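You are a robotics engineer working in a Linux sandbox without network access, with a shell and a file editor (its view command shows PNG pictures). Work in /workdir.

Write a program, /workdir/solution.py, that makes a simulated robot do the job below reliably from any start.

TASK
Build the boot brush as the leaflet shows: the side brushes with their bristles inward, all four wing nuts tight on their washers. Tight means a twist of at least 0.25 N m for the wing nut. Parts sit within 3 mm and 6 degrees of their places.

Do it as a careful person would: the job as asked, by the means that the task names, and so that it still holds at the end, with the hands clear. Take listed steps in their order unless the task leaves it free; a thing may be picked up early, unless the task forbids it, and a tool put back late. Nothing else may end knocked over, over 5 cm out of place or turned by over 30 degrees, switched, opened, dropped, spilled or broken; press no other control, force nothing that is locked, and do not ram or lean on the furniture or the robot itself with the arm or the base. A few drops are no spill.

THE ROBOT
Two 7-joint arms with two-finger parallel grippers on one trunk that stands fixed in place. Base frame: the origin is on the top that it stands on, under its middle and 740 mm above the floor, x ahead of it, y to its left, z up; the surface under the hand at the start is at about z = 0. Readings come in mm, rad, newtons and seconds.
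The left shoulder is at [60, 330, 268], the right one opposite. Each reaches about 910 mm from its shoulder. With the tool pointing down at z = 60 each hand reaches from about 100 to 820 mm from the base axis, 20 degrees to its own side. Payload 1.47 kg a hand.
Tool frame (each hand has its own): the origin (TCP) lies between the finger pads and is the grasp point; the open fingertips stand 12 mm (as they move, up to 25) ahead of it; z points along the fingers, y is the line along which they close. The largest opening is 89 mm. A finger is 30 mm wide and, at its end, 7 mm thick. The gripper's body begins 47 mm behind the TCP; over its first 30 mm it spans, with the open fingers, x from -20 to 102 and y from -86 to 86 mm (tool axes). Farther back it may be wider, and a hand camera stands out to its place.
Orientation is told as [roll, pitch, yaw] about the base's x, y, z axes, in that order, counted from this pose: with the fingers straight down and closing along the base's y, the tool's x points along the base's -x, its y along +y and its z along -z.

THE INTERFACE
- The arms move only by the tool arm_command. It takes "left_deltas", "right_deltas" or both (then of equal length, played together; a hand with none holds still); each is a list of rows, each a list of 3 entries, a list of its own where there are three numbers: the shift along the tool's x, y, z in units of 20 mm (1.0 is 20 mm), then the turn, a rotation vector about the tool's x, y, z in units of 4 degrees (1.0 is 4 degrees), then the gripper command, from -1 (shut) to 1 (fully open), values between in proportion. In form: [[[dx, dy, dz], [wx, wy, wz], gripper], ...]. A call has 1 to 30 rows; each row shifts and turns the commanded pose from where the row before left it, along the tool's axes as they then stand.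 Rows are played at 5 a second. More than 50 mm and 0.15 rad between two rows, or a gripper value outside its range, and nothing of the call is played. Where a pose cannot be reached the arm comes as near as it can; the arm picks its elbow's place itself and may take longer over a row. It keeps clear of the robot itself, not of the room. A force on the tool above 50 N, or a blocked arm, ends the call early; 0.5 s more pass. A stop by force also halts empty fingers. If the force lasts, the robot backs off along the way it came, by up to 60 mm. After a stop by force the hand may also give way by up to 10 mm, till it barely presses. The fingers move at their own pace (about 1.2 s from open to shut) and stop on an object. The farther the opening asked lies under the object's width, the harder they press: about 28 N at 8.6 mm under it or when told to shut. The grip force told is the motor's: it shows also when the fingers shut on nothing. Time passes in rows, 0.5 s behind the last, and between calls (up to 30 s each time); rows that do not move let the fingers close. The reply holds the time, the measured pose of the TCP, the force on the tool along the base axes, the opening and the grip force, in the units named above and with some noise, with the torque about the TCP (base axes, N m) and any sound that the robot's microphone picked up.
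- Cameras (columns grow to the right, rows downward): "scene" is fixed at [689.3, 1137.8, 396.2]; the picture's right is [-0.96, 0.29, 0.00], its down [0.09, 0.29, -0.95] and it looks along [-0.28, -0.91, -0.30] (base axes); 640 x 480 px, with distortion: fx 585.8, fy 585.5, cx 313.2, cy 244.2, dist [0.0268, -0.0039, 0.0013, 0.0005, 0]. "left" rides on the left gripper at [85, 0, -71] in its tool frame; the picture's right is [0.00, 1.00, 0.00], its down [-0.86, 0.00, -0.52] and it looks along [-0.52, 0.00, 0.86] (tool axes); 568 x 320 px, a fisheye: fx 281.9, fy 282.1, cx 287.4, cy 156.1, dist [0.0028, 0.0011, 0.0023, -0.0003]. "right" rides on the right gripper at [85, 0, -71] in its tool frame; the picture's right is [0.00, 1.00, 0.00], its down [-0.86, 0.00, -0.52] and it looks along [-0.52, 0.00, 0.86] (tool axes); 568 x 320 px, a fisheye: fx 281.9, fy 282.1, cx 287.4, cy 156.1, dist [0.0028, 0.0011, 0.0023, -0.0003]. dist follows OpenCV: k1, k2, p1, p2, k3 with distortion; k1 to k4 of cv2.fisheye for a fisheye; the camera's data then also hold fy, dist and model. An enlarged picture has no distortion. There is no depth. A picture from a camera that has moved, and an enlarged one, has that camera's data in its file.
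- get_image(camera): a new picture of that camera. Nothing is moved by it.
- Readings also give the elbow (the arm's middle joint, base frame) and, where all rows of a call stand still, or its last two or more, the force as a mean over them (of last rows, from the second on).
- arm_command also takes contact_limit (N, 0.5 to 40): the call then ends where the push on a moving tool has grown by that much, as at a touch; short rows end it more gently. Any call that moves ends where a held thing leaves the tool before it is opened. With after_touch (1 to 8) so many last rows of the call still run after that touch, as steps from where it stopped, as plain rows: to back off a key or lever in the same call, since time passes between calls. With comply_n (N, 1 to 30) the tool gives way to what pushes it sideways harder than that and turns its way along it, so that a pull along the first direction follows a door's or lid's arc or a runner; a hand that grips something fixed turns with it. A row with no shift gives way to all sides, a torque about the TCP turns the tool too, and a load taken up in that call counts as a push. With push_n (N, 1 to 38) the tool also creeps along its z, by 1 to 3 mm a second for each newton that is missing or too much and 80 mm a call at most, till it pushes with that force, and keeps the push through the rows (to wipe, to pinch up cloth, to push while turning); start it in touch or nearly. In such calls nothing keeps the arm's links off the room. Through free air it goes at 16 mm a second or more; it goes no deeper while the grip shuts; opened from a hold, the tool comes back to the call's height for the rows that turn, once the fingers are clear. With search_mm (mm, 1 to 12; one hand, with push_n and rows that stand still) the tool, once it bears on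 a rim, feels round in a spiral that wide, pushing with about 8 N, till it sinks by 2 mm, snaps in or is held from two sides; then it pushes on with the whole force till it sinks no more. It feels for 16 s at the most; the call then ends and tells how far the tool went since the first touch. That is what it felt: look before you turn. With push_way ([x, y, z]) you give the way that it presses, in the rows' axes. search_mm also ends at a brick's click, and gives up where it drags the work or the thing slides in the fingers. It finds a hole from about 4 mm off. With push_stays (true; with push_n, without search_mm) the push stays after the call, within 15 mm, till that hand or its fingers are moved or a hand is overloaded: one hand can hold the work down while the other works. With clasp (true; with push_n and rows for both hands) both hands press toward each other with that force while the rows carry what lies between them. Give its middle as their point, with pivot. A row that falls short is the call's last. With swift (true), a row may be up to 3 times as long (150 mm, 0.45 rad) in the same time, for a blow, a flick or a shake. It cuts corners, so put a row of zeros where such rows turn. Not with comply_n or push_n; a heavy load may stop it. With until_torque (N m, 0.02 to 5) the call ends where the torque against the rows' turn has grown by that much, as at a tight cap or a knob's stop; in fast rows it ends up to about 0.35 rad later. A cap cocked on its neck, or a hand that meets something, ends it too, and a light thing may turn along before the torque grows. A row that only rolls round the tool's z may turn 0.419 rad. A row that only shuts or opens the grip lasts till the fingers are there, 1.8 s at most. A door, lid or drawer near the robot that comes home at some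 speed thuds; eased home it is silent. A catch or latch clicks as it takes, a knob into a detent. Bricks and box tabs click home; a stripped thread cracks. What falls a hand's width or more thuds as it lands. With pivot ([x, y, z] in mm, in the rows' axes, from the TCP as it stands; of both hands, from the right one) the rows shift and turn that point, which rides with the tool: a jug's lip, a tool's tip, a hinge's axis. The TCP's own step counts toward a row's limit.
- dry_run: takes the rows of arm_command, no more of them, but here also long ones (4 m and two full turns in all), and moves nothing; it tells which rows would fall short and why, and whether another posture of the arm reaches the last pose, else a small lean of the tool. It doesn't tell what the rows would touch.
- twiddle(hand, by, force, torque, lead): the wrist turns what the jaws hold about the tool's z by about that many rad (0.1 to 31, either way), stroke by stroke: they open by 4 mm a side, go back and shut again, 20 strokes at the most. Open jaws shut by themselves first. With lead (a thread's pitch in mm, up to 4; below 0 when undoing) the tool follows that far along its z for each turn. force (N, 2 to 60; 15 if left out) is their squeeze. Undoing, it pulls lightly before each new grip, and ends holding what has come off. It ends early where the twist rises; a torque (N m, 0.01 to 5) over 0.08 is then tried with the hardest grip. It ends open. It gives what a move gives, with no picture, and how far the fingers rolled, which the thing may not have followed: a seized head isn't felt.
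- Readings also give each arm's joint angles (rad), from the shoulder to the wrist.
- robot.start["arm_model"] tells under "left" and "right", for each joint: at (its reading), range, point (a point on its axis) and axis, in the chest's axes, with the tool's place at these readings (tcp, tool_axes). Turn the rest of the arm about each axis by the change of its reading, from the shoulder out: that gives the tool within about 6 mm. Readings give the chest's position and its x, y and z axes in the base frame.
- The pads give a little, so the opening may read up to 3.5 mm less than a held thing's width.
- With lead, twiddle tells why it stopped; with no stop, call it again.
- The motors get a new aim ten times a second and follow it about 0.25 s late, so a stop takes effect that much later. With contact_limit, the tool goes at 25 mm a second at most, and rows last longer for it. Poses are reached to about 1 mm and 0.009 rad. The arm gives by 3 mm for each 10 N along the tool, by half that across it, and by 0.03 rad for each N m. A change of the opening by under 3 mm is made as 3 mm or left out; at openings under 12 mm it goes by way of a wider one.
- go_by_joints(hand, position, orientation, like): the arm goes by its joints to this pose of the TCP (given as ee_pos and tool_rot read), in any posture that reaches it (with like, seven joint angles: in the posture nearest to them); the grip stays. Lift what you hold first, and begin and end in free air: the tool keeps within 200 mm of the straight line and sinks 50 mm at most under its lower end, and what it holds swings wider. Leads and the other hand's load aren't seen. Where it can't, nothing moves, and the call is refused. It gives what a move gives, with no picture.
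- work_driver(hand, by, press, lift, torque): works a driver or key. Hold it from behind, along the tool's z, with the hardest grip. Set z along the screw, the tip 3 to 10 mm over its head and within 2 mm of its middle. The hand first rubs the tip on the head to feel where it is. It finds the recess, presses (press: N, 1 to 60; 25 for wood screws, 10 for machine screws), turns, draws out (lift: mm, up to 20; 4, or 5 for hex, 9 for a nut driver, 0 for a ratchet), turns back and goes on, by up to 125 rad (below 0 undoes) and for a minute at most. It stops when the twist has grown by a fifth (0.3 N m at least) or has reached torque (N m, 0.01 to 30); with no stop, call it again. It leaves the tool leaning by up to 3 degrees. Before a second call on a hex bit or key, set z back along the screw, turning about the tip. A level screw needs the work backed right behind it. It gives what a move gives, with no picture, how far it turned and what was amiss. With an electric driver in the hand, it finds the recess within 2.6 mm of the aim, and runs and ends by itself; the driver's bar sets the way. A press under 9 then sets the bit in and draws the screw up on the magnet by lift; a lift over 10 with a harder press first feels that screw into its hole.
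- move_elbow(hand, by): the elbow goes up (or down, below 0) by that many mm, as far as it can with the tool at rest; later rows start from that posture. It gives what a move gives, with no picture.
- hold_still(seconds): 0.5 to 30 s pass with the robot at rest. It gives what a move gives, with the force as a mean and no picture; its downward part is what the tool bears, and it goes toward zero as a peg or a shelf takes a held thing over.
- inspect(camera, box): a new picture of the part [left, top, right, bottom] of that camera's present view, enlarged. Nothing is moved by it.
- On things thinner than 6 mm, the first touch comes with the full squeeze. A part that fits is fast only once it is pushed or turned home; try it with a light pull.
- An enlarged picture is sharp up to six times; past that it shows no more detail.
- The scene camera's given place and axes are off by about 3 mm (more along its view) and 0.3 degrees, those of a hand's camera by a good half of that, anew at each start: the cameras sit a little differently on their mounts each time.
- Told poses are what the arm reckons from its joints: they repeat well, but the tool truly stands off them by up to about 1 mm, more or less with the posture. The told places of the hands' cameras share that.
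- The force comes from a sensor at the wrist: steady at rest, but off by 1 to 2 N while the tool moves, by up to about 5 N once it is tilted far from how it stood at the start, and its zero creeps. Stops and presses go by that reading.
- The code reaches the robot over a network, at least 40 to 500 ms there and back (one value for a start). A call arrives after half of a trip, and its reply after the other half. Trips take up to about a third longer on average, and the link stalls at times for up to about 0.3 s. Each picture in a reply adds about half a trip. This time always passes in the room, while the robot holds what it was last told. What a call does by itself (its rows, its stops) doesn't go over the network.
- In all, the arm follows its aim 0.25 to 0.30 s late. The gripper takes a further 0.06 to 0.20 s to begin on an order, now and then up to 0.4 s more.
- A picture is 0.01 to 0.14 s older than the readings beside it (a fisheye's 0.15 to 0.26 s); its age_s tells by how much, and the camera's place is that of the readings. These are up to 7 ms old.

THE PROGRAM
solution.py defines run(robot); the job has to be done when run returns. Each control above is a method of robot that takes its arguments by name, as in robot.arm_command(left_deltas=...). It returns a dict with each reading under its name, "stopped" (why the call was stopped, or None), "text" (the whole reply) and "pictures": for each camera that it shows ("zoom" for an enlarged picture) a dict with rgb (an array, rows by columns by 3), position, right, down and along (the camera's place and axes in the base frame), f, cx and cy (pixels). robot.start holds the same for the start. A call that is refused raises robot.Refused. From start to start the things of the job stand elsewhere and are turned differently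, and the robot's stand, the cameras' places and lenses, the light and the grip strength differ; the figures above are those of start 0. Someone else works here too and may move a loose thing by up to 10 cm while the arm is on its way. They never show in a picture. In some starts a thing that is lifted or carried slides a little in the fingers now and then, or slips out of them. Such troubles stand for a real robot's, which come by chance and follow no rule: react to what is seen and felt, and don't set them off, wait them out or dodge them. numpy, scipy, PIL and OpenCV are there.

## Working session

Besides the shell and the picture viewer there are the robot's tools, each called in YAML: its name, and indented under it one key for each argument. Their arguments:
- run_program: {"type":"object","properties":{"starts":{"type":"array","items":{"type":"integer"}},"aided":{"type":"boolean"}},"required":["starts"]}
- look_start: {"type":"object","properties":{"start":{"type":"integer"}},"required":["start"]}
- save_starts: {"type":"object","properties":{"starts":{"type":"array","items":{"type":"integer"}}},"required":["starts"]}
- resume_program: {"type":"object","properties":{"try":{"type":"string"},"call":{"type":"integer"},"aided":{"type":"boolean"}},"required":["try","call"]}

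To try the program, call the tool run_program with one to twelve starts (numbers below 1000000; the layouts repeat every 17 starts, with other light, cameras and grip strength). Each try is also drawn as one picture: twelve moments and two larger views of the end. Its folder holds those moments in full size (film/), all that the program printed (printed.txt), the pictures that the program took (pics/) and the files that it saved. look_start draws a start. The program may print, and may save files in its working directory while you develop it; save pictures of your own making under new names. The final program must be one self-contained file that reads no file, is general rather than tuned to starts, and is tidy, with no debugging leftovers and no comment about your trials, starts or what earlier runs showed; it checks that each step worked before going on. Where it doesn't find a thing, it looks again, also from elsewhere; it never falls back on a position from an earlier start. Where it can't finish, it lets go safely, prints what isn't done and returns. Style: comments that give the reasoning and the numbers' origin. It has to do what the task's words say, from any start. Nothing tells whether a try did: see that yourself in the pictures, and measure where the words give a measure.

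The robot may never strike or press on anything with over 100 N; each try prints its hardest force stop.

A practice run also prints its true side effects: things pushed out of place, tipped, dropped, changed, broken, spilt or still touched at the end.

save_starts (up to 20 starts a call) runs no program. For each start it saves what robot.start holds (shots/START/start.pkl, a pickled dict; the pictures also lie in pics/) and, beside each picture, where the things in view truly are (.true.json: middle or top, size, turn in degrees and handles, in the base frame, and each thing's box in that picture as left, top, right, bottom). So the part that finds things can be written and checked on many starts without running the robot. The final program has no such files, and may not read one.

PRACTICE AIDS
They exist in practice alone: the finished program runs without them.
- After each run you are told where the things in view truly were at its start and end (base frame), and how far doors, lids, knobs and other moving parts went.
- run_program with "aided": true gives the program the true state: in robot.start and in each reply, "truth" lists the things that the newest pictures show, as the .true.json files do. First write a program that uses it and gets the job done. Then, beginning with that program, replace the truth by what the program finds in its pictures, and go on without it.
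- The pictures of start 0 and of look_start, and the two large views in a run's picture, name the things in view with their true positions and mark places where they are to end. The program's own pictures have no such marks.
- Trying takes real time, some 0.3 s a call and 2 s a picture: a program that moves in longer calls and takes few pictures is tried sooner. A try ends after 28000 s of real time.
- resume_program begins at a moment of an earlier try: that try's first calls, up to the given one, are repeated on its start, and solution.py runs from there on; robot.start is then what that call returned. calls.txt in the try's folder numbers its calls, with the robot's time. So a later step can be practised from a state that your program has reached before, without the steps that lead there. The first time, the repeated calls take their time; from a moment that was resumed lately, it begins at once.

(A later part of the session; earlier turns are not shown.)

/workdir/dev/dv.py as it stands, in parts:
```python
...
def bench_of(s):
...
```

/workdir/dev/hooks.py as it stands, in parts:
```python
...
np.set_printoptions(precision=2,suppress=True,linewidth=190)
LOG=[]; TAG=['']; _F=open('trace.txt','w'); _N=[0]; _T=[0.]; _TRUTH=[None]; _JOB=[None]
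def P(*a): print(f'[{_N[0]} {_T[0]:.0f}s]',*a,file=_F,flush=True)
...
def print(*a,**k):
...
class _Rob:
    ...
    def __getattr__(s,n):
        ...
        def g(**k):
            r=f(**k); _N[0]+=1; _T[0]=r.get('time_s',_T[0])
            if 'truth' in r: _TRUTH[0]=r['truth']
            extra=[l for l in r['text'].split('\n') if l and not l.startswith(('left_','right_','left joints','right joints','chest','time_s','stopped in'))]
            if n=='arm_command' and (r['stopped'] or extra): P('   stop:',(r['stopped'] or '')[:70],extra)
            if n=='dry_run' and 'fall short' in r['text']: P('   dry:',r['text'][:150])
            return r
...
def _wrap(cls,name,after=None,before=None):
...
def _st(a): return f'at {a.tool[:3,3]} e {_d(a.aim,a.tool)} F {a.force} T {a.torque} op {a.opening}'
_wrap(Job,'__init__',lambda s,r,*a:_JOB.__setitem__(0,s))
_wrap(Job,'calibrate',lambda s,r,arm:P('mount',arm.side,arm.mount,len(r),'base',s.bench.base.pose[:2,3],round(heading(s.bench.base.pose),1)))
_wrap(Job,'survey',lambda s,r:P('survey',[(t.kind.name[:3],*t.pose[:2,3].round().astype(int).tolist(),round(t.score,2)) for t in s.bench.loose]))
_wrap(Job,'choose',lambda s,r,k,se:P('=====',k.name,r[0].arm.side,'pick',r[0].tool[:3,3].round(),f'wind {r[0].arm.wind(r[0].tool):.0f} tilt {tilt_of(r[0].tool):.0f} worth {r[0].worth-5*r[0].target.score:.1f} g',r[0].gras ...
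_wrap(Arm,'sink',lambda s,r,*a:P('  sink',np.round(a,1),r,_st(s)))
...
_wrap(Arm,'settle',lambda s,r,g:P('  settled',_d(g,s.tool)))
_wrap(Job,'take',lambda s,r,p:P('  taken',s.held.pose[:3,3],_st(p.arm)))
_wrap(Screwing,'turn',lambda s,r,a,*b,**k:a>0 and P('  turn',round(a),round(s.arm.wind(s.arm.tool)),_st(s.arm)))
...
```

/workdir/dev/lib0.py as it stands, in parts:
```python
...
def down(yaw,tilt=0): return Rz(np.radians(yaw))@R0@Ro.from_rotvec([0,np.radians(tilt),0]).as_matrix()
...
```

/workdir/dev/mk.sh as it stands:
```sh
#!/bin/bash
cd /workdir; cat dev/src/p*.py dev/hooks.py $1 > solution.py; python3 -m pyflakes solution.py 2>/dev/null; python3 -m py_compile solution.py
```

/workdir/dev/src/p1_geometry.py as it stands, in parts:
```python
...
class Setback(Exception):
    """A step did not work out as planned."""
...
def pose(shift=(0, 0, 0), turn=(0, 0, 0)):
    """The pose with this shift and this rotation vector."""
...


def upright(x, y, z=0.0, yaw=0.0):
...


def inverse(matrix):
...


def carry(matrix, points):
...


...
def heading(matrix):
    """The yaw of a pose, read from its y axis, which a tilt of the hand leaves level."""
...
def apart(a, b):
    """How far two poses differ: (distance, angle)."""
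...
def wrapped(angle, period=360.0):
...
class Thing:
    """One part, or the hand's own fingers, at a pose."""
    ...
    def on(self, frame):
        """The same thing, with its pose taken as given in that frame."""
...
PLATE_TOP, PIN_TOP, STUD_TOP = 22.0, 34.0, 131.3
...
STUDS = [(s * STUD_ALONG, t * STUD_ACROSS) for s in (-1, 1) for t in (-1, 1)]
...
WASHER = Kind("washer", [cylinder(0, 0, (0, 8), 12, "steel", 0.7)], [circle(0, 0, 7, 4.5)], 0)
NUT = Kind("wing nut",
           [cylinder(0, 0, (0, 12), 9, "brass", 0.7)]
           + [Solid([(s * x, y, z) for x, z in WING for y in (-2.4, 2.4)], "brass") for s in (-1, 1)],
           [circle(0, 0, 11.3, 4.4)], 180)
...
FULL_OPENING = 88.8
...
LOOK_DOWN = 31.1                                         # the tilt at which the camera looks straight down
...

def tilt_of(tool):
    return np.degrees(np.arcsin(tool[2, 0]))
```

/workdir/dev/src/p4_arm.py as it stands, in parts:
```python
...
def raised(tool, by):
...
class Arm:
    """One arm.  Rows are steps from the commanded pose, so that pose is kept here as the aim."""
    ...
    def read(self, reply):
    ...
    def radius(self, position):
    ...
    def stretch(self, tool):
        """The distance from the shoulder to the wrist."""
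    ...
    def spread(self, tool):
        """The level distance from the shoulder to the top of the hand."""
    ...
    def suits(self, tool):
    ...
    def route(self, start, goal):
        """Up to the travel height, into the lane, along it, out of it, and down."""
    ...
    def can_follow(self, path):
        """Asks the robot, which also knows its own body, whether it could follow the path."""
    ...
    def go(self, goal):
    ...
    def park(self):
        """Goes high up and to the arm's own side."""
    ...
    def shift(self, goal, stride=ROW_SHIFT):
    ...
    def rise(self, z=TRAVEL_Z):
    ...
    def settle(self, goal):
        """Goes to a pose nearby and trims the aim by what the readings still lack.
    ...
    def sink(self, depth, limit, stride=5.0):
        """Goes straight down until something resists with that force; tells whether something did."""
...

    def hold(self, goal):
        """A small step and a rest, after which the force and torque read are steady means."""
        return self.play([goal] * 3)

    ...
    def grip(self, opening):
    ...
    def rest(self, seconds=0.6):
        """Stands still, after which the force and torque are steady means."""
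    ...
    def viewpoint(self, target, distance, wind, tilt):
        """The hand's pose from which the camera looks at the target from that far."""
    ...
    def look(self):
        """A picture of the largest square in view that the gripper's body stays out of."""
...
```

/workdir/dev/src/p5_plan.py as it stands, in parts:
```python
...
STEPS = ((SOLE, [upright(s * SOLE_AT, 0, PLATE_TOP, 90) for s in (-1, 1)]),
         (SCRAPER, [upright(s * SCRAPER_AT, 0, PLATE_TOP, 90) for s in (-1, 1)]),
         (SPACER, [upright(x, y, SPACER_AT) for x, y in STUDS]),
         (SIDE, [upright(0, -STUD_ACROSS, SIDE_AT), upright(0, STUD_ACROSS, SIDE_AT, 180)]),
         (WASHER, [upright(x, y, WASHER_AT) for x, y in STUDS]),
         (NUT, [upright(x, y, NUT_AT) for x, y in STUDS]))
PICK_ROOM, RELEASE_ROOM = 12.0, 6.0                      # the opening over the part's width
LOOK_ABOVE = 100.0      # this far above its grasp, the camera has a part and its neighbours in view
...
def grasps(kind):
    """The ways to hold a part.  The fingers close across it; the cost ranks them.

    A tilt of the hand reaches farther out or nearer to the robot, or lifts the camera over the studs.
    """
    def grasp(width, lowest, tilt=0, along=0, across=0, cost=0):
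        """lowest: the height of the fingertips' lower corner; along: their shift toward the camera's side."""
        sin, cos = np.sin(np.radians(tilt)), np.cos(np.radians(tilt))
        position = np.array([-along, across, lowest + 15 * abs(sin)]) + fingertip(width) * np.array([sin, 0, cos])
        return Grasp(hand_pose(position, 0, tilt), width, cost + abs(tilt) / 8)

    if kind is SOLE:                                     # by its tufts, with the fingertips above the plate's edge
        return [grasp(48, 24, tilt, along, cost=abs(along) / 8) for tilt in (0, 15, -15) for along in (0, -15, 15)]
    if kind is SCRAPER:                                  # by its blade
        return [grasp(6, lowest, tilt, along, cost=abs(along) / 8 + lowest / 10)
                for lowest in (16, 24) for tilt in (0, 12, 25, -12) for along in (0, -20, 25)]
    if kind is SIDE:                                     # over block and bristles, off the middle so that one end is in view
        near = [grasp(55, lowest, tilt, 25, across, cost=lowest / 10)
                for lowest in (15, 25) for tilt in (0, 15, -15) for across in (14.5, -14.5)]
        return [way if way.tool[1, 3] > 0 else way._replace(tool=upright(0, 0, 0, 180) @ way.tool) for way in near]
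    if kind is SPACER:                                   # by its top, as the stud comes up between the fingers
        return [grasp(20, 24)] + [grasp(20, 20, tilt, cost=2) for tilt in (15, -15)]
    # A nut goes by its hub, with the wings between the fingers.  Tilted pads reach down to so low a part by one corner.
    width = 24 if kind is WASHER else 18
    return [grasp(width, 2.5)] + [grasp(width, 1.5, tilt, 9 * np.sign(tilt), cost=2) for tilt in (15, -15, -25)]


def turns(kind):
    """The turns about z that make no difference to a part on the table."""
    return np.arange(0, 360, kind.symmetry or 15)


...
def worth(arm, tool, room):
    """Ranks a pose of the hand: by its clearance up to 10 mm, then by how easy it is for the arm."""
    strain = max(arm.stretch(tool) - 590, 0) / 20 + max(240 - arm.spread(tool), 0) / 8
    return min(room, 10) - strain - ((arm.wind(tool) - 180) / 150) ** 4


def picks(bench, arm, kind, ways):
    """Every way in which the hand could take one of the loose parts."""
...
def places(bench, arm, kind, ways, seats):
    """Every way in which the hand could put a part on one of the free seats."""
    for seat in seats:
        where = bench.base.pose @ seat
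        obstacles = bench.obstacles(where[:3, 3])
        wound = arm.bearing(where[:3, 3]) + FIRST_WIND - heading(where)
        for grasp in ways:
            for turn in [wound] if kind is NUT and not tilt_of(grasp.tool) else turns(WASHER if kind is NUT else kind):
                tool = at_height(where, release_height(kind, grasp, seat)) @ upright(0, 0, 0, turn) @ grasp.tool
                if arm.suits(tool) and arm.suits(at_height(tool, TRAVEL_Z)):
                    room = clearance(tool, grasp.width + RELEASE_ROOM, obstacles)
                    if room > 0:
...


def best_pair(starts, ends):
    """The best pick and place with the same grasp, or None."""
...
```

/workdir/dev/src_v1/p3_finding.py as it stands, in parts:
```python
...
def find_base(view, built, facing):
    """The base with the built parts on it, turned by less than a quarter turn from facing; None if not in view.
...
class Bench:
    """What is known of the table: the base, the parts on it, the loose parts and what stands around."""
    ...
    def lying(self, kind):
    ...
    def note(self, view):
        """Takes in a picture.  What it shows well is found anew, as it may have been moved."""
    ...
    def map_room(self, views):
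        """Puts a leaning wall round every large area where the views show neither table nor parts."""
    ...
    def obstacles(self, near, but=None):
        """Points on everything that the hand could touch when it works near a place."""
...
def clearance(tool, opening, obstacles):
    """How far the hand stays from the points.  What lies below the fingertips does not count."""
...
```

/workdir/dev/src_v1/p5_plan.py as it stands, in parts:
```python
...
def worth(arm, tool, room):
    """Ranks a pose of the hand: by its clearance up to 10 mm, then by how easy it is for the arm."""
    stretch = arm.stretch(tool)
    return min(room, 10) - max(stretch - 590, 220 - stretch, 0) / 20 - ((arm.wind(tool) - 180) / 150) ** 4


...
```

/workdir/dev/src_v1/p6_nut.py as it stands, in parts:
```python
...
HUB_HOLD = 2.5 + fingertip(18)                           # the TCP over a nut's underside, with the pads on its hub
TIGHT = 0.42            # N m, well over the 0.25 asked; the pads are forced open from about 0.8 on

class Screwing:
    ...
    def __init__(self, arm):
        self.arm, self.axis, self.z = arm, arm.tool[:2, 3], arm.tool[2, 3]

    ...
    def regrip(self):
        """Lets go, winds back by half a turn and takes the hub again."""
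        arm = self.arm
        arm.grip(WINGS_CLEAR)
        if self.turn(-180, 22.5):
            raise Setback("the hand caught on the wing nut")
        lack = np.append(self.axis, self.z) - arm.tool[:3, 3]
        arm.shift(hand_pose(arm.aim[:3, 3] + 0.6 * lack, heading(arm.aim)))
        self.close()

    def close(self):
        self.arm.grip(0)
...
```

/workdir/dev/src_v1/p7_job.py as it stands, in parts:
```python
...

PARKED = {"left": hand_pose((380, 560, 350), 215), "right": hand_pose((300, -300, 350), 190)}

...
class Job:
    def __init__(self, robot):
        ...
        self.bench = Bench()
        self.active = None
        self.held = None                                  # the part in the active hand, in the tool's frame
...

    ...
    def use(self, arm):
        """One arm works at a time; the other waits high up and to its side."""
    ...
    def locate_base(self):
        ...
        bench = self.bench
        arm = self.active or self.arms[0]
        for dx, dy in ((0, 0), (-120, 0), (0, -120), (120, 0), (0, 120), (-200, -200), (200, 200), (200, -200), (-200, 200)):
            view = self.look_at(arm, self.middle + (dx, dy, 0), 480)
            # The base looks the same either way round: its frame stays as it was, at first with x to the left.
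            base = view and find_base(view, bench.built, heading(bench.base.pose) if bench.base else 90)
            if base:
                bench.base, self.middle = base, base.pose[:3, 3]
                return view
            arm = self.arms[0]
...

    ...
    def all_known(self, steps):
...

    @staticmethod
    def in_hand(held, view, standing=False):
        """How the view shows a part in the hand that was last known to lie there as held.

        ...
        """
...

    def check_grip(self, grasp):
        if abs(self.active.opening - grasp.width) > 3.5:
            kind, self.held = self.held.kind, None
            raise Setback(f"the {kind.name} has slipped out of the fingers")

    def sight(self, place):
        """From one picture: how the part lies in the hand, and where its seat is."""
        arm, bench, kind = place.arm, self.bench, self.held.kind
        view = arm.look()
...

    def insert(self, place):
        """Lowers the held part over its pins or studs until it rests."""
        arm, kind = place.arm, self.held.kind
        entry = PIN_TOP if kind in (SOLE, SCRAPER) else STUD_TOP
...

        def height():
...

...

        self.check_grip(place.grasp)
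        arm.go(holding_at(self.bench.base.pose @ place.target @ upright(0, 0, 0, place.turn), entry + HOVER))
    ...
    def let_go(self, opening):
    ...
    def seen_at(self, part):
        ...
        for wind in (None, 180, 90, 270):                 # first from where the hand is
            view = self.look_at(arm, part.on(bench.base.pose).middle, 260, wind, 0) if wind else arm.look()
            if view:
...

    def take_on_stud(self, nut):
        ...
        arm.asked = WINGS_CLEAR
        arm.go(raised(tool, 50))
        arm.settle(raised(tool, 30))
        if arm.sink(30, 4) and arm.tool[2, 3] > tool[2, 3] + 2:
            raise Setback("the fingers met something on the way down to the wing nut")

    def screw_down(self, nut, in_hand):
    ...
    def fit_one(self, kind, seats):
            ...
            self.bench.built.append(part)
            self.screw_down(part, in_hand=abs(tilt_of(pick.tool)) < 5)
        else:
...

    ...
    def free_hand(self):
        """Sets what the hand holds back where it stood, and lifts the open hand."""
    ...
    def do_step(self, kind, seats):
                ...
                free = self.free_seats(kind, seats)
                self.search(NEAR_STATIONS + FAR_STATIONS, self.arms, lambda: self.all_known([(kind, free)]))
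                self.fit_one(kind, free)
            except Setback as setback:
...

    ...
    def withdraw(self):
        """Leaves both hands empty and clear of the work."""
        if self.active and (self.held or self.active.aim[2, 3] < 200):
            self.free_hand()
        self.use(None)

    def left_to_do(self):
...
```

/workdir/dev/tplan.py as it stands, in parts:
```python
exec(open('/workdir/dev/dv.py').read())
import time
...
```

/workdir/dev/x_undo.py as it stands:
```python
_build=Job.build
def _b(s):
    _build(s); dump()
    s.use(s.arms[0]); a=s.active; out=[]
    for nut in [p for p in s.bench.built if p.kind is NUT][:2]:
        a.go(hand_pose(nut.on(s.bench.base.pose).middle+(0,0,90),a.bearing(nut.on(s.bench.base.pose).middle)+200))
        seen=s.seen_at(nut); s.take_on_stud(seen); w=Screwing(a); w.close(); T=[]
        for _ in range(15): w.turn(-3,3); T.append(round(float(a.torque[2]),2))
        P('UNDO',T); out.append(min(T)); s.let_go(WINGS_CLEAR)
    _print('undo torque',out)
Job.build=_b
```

```bash
cd /workdir; python3 - <<'E'
p='dev/src/p5_plan.py'; s=open(p).read()
s=s.replace("[grasp(20, 20, tilt, cost=2) for tilt in (15, -15)]","[grasp(20, 20, tilt, cost=8) for tilt in (15, -15)]")
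s=s.replace("9 * np.sign(tilt), cost=2)","9 * np.sign(tilt), cost=0.6 * abs(tilt))")
s=s.replace("max(240 - arm.spread(tool), 0) / 8","max(235 - arm.spread(tool), 0) / 3")
s=s.replace('''            for turn in [wound] if kind is NUT and not tilt_of(grasp.tool) else turns(WASHER if kind is NUT else kind):
''','''            # A nut sits any way round.  An upright hand brings it wound up, and goes straight on to screw it down.
            for turn in turns(kind) if kind is not NUT else turns(WASHER) if is_tilted(grasp) else [wound]:
''')
s=s.replace('''def turns(kind):''','''def is_tilted(grasp):
    return abs(grasp.tool[2, 0]) > 0.01


def turns(kind):''')
open(p,'w').write(s)
p='dev/src/p1_geometry.py'; s=open(p).read()
s=s.replace('''def tilt_of(tool):
    return np.degrees(np.arcsin(tool[2, 0]))


''','')
open(p,'w').write(s)
open('dev/dv.py','a').write('def tilt_of(tool): return np.degrees(np.arcsin(tool[2, 0]))\n')

p='dev/src/p7_job.py'; s=open(p).read()
a=s.index('PARKED ='); b=s.index('    @staticmethod\n    def in_hand')
s=s[:a]+'''# Where the camera looks down for the parts, in the base's frame: first around it, then farther out.
NEAR_STATIONS = ((260, 40), (260, -120), (0, 0), (-260, -120), (-260, 40))
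FAR_STATIONS = ((-200, 170), (-420, 80), (-420, -120), (0, -150), (420, -120), (420, 80), (200, 200), (0, 200))


class Job:
    """The arm nearer to the work does all of it.  The other one is parked, as the two would be in each other's way."""

    def __init__(self, robot):
        arms = [Arm(robot, "left"), Arm(robot, "right")]
        self.middle = np.mean([arm.tool[:3, 3] for arm in arms], axis=0) * (1, 1, 0)          # of the work, roughly
        self.arm, self.idle = sorted(arms, key=lambda arm: arm.radius(self.middle))
        self.bench = Bench()
        self.held = None                                  # the part in the hand, in the tool's frame
        self.width = None                                 # the opening at which it is held
        self.taken_from = None                            # where it stood
        self.failed = []                                  # picks that did not end with the part in its place
        self.tight = 0                                    # wing nuts

    # -- looking around

    def look_at(self, target, distance=450, wind=180, tilt=LOOK_DOWN):
        """A view of the target, from about the side asked; None if the arm gets to no such place."""
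        arm, target = self.arm, np.array(target, float)
        for swing, lean in itertools.product((0, -30, 30, -60, 60, -100, 100), (tilt, 15, 0)):
            goal = arm.viewpoint(target, distance, wind + swing, lean)
            if arm.suits(goal) and clearance(goal, FULL_OPENING, self.bench.room) > 20 and arm.can_follow(arm.route(arm.aim, goal)):
                arm.go(goal)
                return arm.look()
        return None

    def locate_base(self):
        """Looks down on the middle of the work, then on places around it."""
        bench = self.bench
        for dx, dy in ((0, 0), (-120, 0), (0, -120), (120, 0), (0, 120), (-200, -200), (200, 200), (200, -200), (-200, 200)):
            view = self.look_at(self.middle + (dx, dy, 0), 480)
            # The base looks the same either way round: its frame stays as it was, at first with x to the left.
            base = view and find_base(view, bench.built, heading(bench.base.pose) if bench.base else 90)
            if base:
                bench.base, self.middle = base, base.pose[:3, 3]
                return view
        raise Setback("the base is nowhere to be seen")

    def calibrate(self):
        """Finds how the camera sits on the hand, from five sides of the base."""
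        for _ in range(3):
            self.locate_base()
            centre = carry(self.bench.base.pose, (0, 0, PLATE_TOP))
            views = [self.look_at(centre, *stand) for stand in ((430, 180), (360, 95), (325, 40, 0), (325, 200, 0), (360, 265))]
            views = [view for view in views if view]
            mount, base, share = calibrate(self.bench.base, views, [])
            if len(views) >= 3 and share > 0.8:
                self.arm.mount, self.bench.base = mount, base
                return views
        raise Setback("the camera's views of the base do not agree")

    def search(self, stations, steps=None, wind=180):
        """Looks down on the stations; with steps, only until all their parts are known."""
        views = []
        for station in stations:
            if steps and all(len(self.bench.lying(kind)) >= len(seats) for kind, seats in steps):
                break
            view = self.look_at(carry(self.bench.base.pose, (*station, 0)), wind=wind)
            if view:
                self.bench.note(view)
                views.append(view)
        return views

    def survey(self):
        self.arm.rise(350)
        self.idle.rise(350)
        self.idle.park()
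        self.bench.map_room(self.calibrate() + self.search(NEAR_STATIONS) + self.search(FAR_STATIONS, STEPS))

    # -- one part

    def choose(self, kind, seats):
        """The best pair of a pick and a place that the arm can do with one grasp."""
        def doubt(pick):
            """A pick that has failed is next tried in another way, if there is a good one."""
            gaps = [apart(pick.tool, other.tool) for other in self.failed]
            return sum(2 + 4 * (angle < 40) for distance, angle in gaps if distance < 50)

        arm, ways = self.arm, grasps(kind)
        starts = [pick._replace(worth=pick.worth - doubt(pick)) for pick in picks(self.bench, arm, kind, ways)]
        ends = list(places(self.bench, arm, kind, ways, seats))
        for _ in range(80):
            pick, place = best_pair(starts, ends) or (None, None)
            if not pick:
                break
            there = arm.route(arm.aim, raised(pick.tool, LOOK_ABOVE)) + [pick.tool]
            if not arm.can_follow(arm.route(arm.aim, place.tool)):
                ends = [stop for stop in ends if stop is not place]
            elif not arm.can_follow(there) or not arm.can_follow(there + arm.route(pick.tool, place.tool)):
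                starts = [stop for stop in starts if stop is not pick]
            else:
                return pick, place
        self.bench.loose = [thing for thing in self.bench.loose if thing.kind is not kind]    # to be sought anew
        raise Setback(f"no {kind.name} is in sight and in reach")

    def take(self, pick):
        """Looks at the part from close by, grips it and lifts it."""
        arm, grasp, kind = self.arm, pick.grasp, pick.target.kind
        arm.go(raised(pick.tool, LOOK_ABOVE))
        self.bench.note(arm.look())
        known = min(self.bench.lying(kind), key=lambda thing: np.linalg.norm(thing.middle - pick.target.middle), default=None)
        if not known or np.linalg.norm(known.middle - pick.target.middle) > 15:
            raise Setback(f"the {kind.name} is no longer where it was")
        turn = heading(pick.target.pose) + pick.turn - heading(known.pose)
        if kind.symmetry:
            turn -= wrapped(turn, kind.symmetry)
        part = known.pose @ upright(0, 0, 0, turn)
        tool = part @ grasp.tool
        if clearance(tool, grasp.width + PICK_ROOM, self.bench.obstacles(known.middle, but=known)) < 0:
            raise Setback(f"there is no room for the fingers at the {kind.name}")

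        arm.asked = grasp.width + PICK_ROOM
        arm.shift(raised(tool, LOOK_ABOVE - 10))
        arm.reach_down(tool, kind.height + 35 - tool[2, 3])           # the fingertips are then 10 mm over the part
        arm.grip(0)
        if abs(arm.opening - grasp.width) > 3.5:
            raise Setback(f"the fingers did not close on the {kind.name}")
        # Closing has centred and squared the part.  It still stands on the table, which gives its height.
        in_hand = inverse(grasp.tool)
        in_hand[[0, 2], 3] = (inverse(arm.tool) @ part)[[0, 2], 3]
        self.held, self.width = self.in_hand(Thing(kind, in_hand), arm.look(), standing=True), grasp.width
        self.taken_from = self.held.on(arm.tool).pose
        self.bench.loose.remove(known)
        arm.shift(raised(arm.aim, 60), 15)

'''+s[b:]
s=s.replace('''    def check_grip(self, grasp):
        if abs(self.active.opening - grasp.width) > 3.5:
            kind, self.held = self.held.kind, None
            raise Setback(f"the {kind.name} has slipped out of the fingers")
''','''    def holds_part(self):
        """Whether the fingers are still kept apart by the part that they took."""
        return self.held is not None and abs(self.arm.opening - self.width) < 3.5

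    def check_grip(self):
        if not self.holds_part():
            raise Setback(f"the {self.held.kind.name} has slipped out of the fingers")
''')
s=s.replace("self.check_grip(place.grasp)","self.check_grip()")
s=s.replace("arm, bench, kind = place.arm,","arm, bench, kind = self.arm,").replace("arm, kind = place.arm,","arm, kind = self.arm,")
s=s.replace("self.look_at(arm, part.on","self.look_at(part.on")
s=s.replace('''        arm.go(raised(tool, 50))
        arm.settle(raised(tool, 30))
        if arm.sink(30, 4) and arm.tool[2, 3] > tool[2, 3] + 2:
            raise Setback("the fingers met something on the way down to the wing nut")
''','''        arm.go(raised(tool, 60))
        arm.reach_down(tool, 30)
''')
s=s.replace("in_hand=abs(tilt_of(pick.tool)) < 5","in_hand=not is_tilted(pick.grasp)")
s=s.replace('''        arm = self.active
        if self.held:
            arm.go(raised(self.taken_from, 60) @ inverse(self.held.pose))
            arm.sink(55, 4)
            arm.sink(8, 3, 1)
            self.bench.loose.append(Thing(self.held.kind, self.taken_from))
        self.let_go(max(arm.asked, arm.opening + RELEASE_ROOM))
''','''        arm = self.arm
        arm.rest(1)                                       # fingers that have lost their part shut meanwhile
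        if self.holds_part():
            arm.go(raised(self.taken_from, 60) @ inverse(self.held.pose))
            arm.sink(55, 4)
            arm.sink(8, 3, 1)
            self.bench.loose.append(Thing(self.held.kind, self.taken_from))
        self.let_go(max(arm.asked, arm.opening + RELEASE_ROOM))
''')
s=s.replace('''                self.search(NEAR_STATIONS + FAR_STATIONS, self.arms, lambda: self.all_known([(kind, free)]))
''','''                self.search(NEAR_STATIONS + FAR_STATIONS, [(kind, free)], (180, 180, 130, 230)[setbacks % 4])
''')
s=s.replace('''        """Leaves both hands empty and clear of the work."""
        if self.active and (self.held or self.active.aim[2, 3] < 200):
            self.free_hand()
        self.use(None)
''','''        """Leaves the hand empty and clear of the work."""
        if self.held or self.arm.asked < FULL_OPENING:
            self.free_hand()
        self.arm.park()
''')
s=s.replace("self.active","self.arm")
open(p,'w').write(s)

p='dev/src/p4_arm.py'; s=open(p).read()
s=s.replace('''    def hold(self, goal):''','''    def reach_down(self, goal, gap):
        """Lowers the open fingers round a part.  The aim is trimmed that far above the goal, before they pass its top."""
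        touched = self.sink(self.aim[2, 3] - goal[2, 3] - gap, 4)
        if not touched:
            self.settle(raised(goal, gap))
            touched = self.sink(gap, 4)
        if touched and self.tool[2, 3] > goal[2, 3] + 1.5:
            raise Setback("the fingers met something on their way down")
        if touched:                                       # the table
            self.shift(raised(self.aim, 0.7))

    def hold(self, goal):''')
open(p,'w').write(s)

p='dev/hooks.py'; s=open(p).read()
a=s.index("_wrap(Job,'calibrate'"); b=s.index("_wrap(Job,'survey'")
s=s[:a]+"def tilt_of(tool): return np.degrees(np.arcsin(tool[2, 0]))\n_wrap(Job,'calibrate',lambda s,r:P('mount',s.arm.mount,len(r),'base',s.bench.base.pose[:2,3],round(heading(s.bench.base.pose),1)))\n"+s[b:]
s=s.replace("r[0].arm.side,","").replace("r[0].arm.","s.arm.").replace("r[1].arm.","s.arm.").replace("_st(p.arm)","_st(s.arm),'J',_J[0]")
s=s.replace("_JOB=[None]","_JOB=[None]; _J=[None]").replace("            if 'truth' in r:","            if 'left_joint angles' in r: _J[0]=np.array(r['left_joint angles'])\n            if 'truth' in r:")
open(p,'w').write(s)
p='dev/x_undo.py'; s=open(p).read()
s=s.replace("s.use(s.arms[0]); a=s.active;","a=s.arm;")
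open(p,'w').write(s)
E
sed -i 's/^TIGHT = 0.42 /TIGHT = 0.48 /' dev/src/p6_nut.py
grep -n "active\|arms\b" dev/src/*.py; dev/mk.sh dev/x_undo.py; (python3 dev/tplan.py 'range(9)' > /tmp/a.txt & python3 dev/tplan.py 'range(9,17)' > /tmp/b.txt; wait); cat /tmp/a.txt /tmp/b.txt | sed -E 's/(sol|scr) r[0-9]+ t(-?0|12) [^|]*\|//g'
```

```text
dev/src/p1_geometry.py:1:"""Builds the boot brush in the leaflet's order with two arms.
dev/src/p4_arm.py:2:# The arms
dev/src/p7_job.py:14:        arms = [Arm(robot, "left"), Arm(robot, "right")]
dev/src/p7_job.py:15:        self.middle = np.mean([arm.tool[:3, 3] for arm in arms], axis=0) * (1, 1, 0)          # of the work, roughly
dev/src/p7_job.py:16:        self.arm, self.idle = sorted(arms, key=lambda arm: arm.radius(self.middle))
0 4s     was r175 t-15 x2 z30 w182/205 10/10
1 4s     was r220 t0 x0 z28 w185/205 5/10
2 4s     spa r477 t-15 x-7 z48 w221/147 10/4 | was r178 t-15 x2 z30 w181/161 10/10 | win r373 t-15 x2 z30 w128/145 10/8
3 4s     was r155 t-15 x2 z30 w187/205 5/10
4 4s     was r134 t-25 x-2 z31 w175/180 10/10
5 4s     was r205 t-15 x2 z30 w185/165 10/10
6 4s     spa r408 t-15 x-7 z48 w183/165 10/4 | was r207 t-15 x2 z30 w184/180 10/10 | win r359 t-15 x2 z30 w134/165 10/8
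7 4s     was r365 t0 x0 z28 w174/174 10/1 | win r682 t15 x-2 z30 w203/70 10/8
8 4s     was r163 t-15 x2 z30 w180/178 7/10
9 4s  sol r189 t-15 x-6 z50 w182/147 3/7 |   was r166 t-15 x2 z30 w177/176 8/10
10 4s     spa r399 t0 x0 z49 w145/224 4/3 | was r180 t-15 x2 z30 w173/187 10/10 | win r373 t-0 x0 z28 w118/325 7/6
11 3s     was r129 t-25 x-2 z31 w181/173 9/10 | win r704 t-15 x2 z30 w67/158 9/8
12 4s  sol r219 t-15 x-6 z50 w182/140 10/7 |   was r163 t-15 x2 z30 w176/166 7/10
13 4s     spa r401 t-15 x-7 z48 w181/159 10/4 | was r165 t-15 x2 z30 w178/173 8/10
14 5s  sol r223 t-15 x-6 z50 w175/142 10/7 |   spa r330 t-15 x-7 z48 w174/156 10/4 | was r206 t-15 x2 z30 w186/170 10/10 | win r675 t15 x-2 z30 w207/66 10/8
15 5s     was r160 t-15 x2 z30 w181/176 6/10 | win r392 t-0 x0 z28 w123/325 5/6
16 4s  sol r215 t-15 x-6 z50 w179/147 10/7 |   was r205 t0 x0 z28 w175/205 0/10
```

```bash
cd /workdir; python3 - <<'E'
p='dev/src/p5_plan.py'; s=open(p).read()
s=s.replace('''    strain = max(arm.stretch(tool) - 590, 0) / 20 + max(235 - arm.spread(tool), 0) / 3
''','''    stretch = arm.stretch(tool)
    strain = max(stretch - 590, 0) / 20 + max(160 - stretch, 0) / 3
''')
open(p,'w').write(s)
E
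dev/mk.sh dev/x_undo.py; (python3 dev/tplan.py 'range(9)' > /tmp/a.txt & python3 dev/tplan.py 'range(9,17)' > /tmp/b.txt; wait); cat /tmp/a.txt /tmp/b.txt | sed -E 's/(sol|scr) r[0-9]+ t(-?0|12) [^|]*\|//g'; python3 - <<'E'
exec(open('/workdir/dev/dv.py').read())
print([min(round(np.hypot(*(carry(bench_of(s).base.pose,(x,y,0))[:2]-(60,330)))) for x,y in STUDS) for s in range(17)])
E
```

```text
0 4s     was r175 t-15 x2 z30 w182/205 10/10
1 4s     was r220 t0 x0 z28 w185/205 5/10
2 4s     was r178 t-15 x2 z30 w181/154 10/10
3 4s     was r155 t-15 x2 z30 w187/205 6/10
4 4s     was r134 t-25 x-2 z31 w175/206 10/10
5 4s     was r207 t-0 x0 z28 w185/156 0/10
6 4s     was r209 t0 x0 z28 w184/204 1/10
7 4s    scr r250 t0 x20 z41 w203/135 10/10
8 4s     was r163 t-15 x2 z30 w180/204 8/10
9 4s  sol r189 t-15 x-6 z50 w182/147 3/7 |   was r166 t-15 x2 z30 w177/204 9/10
10 4s     spa r399 t0 x0 z49 w145/224 4/3 | was r180 t-15 x2 z30 w173/209 10/10 | win r373 t-0 x0 z28 w118/325 7/6
11 3s     was r129 t-25 x-2 z31 w181/202 10/10 | win r704 t15 x-2 z30 w247/168 9/8
12 4s  sol r219 t-15 x-6 z50 w182/140 10/7 |   was r163 t-15 x2 z30 w176/156 8/10
13 4s     was r165 t-15 x2 z30 w178/201 9/10
14 5s  sol r223 t-15 x-6 z50 w175/142 10/7 |   was r209 t0 x0 z28 w186/158 1/10
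15 5s     was r160 t-15 x2 z30 w181/203 7/10 | win r392 t-0 x0 z28 w123/325 5/6
16 4s  sol r215 t-15 x-6 z50 w179/147 10/7 |   was r205 t0 x0 z28 w175/205 -0/10
[238, 237, 203, 238, 219, 210, 201, 208, 216, 221, 216, 220, 215, 208, 204, 220, 237]
```

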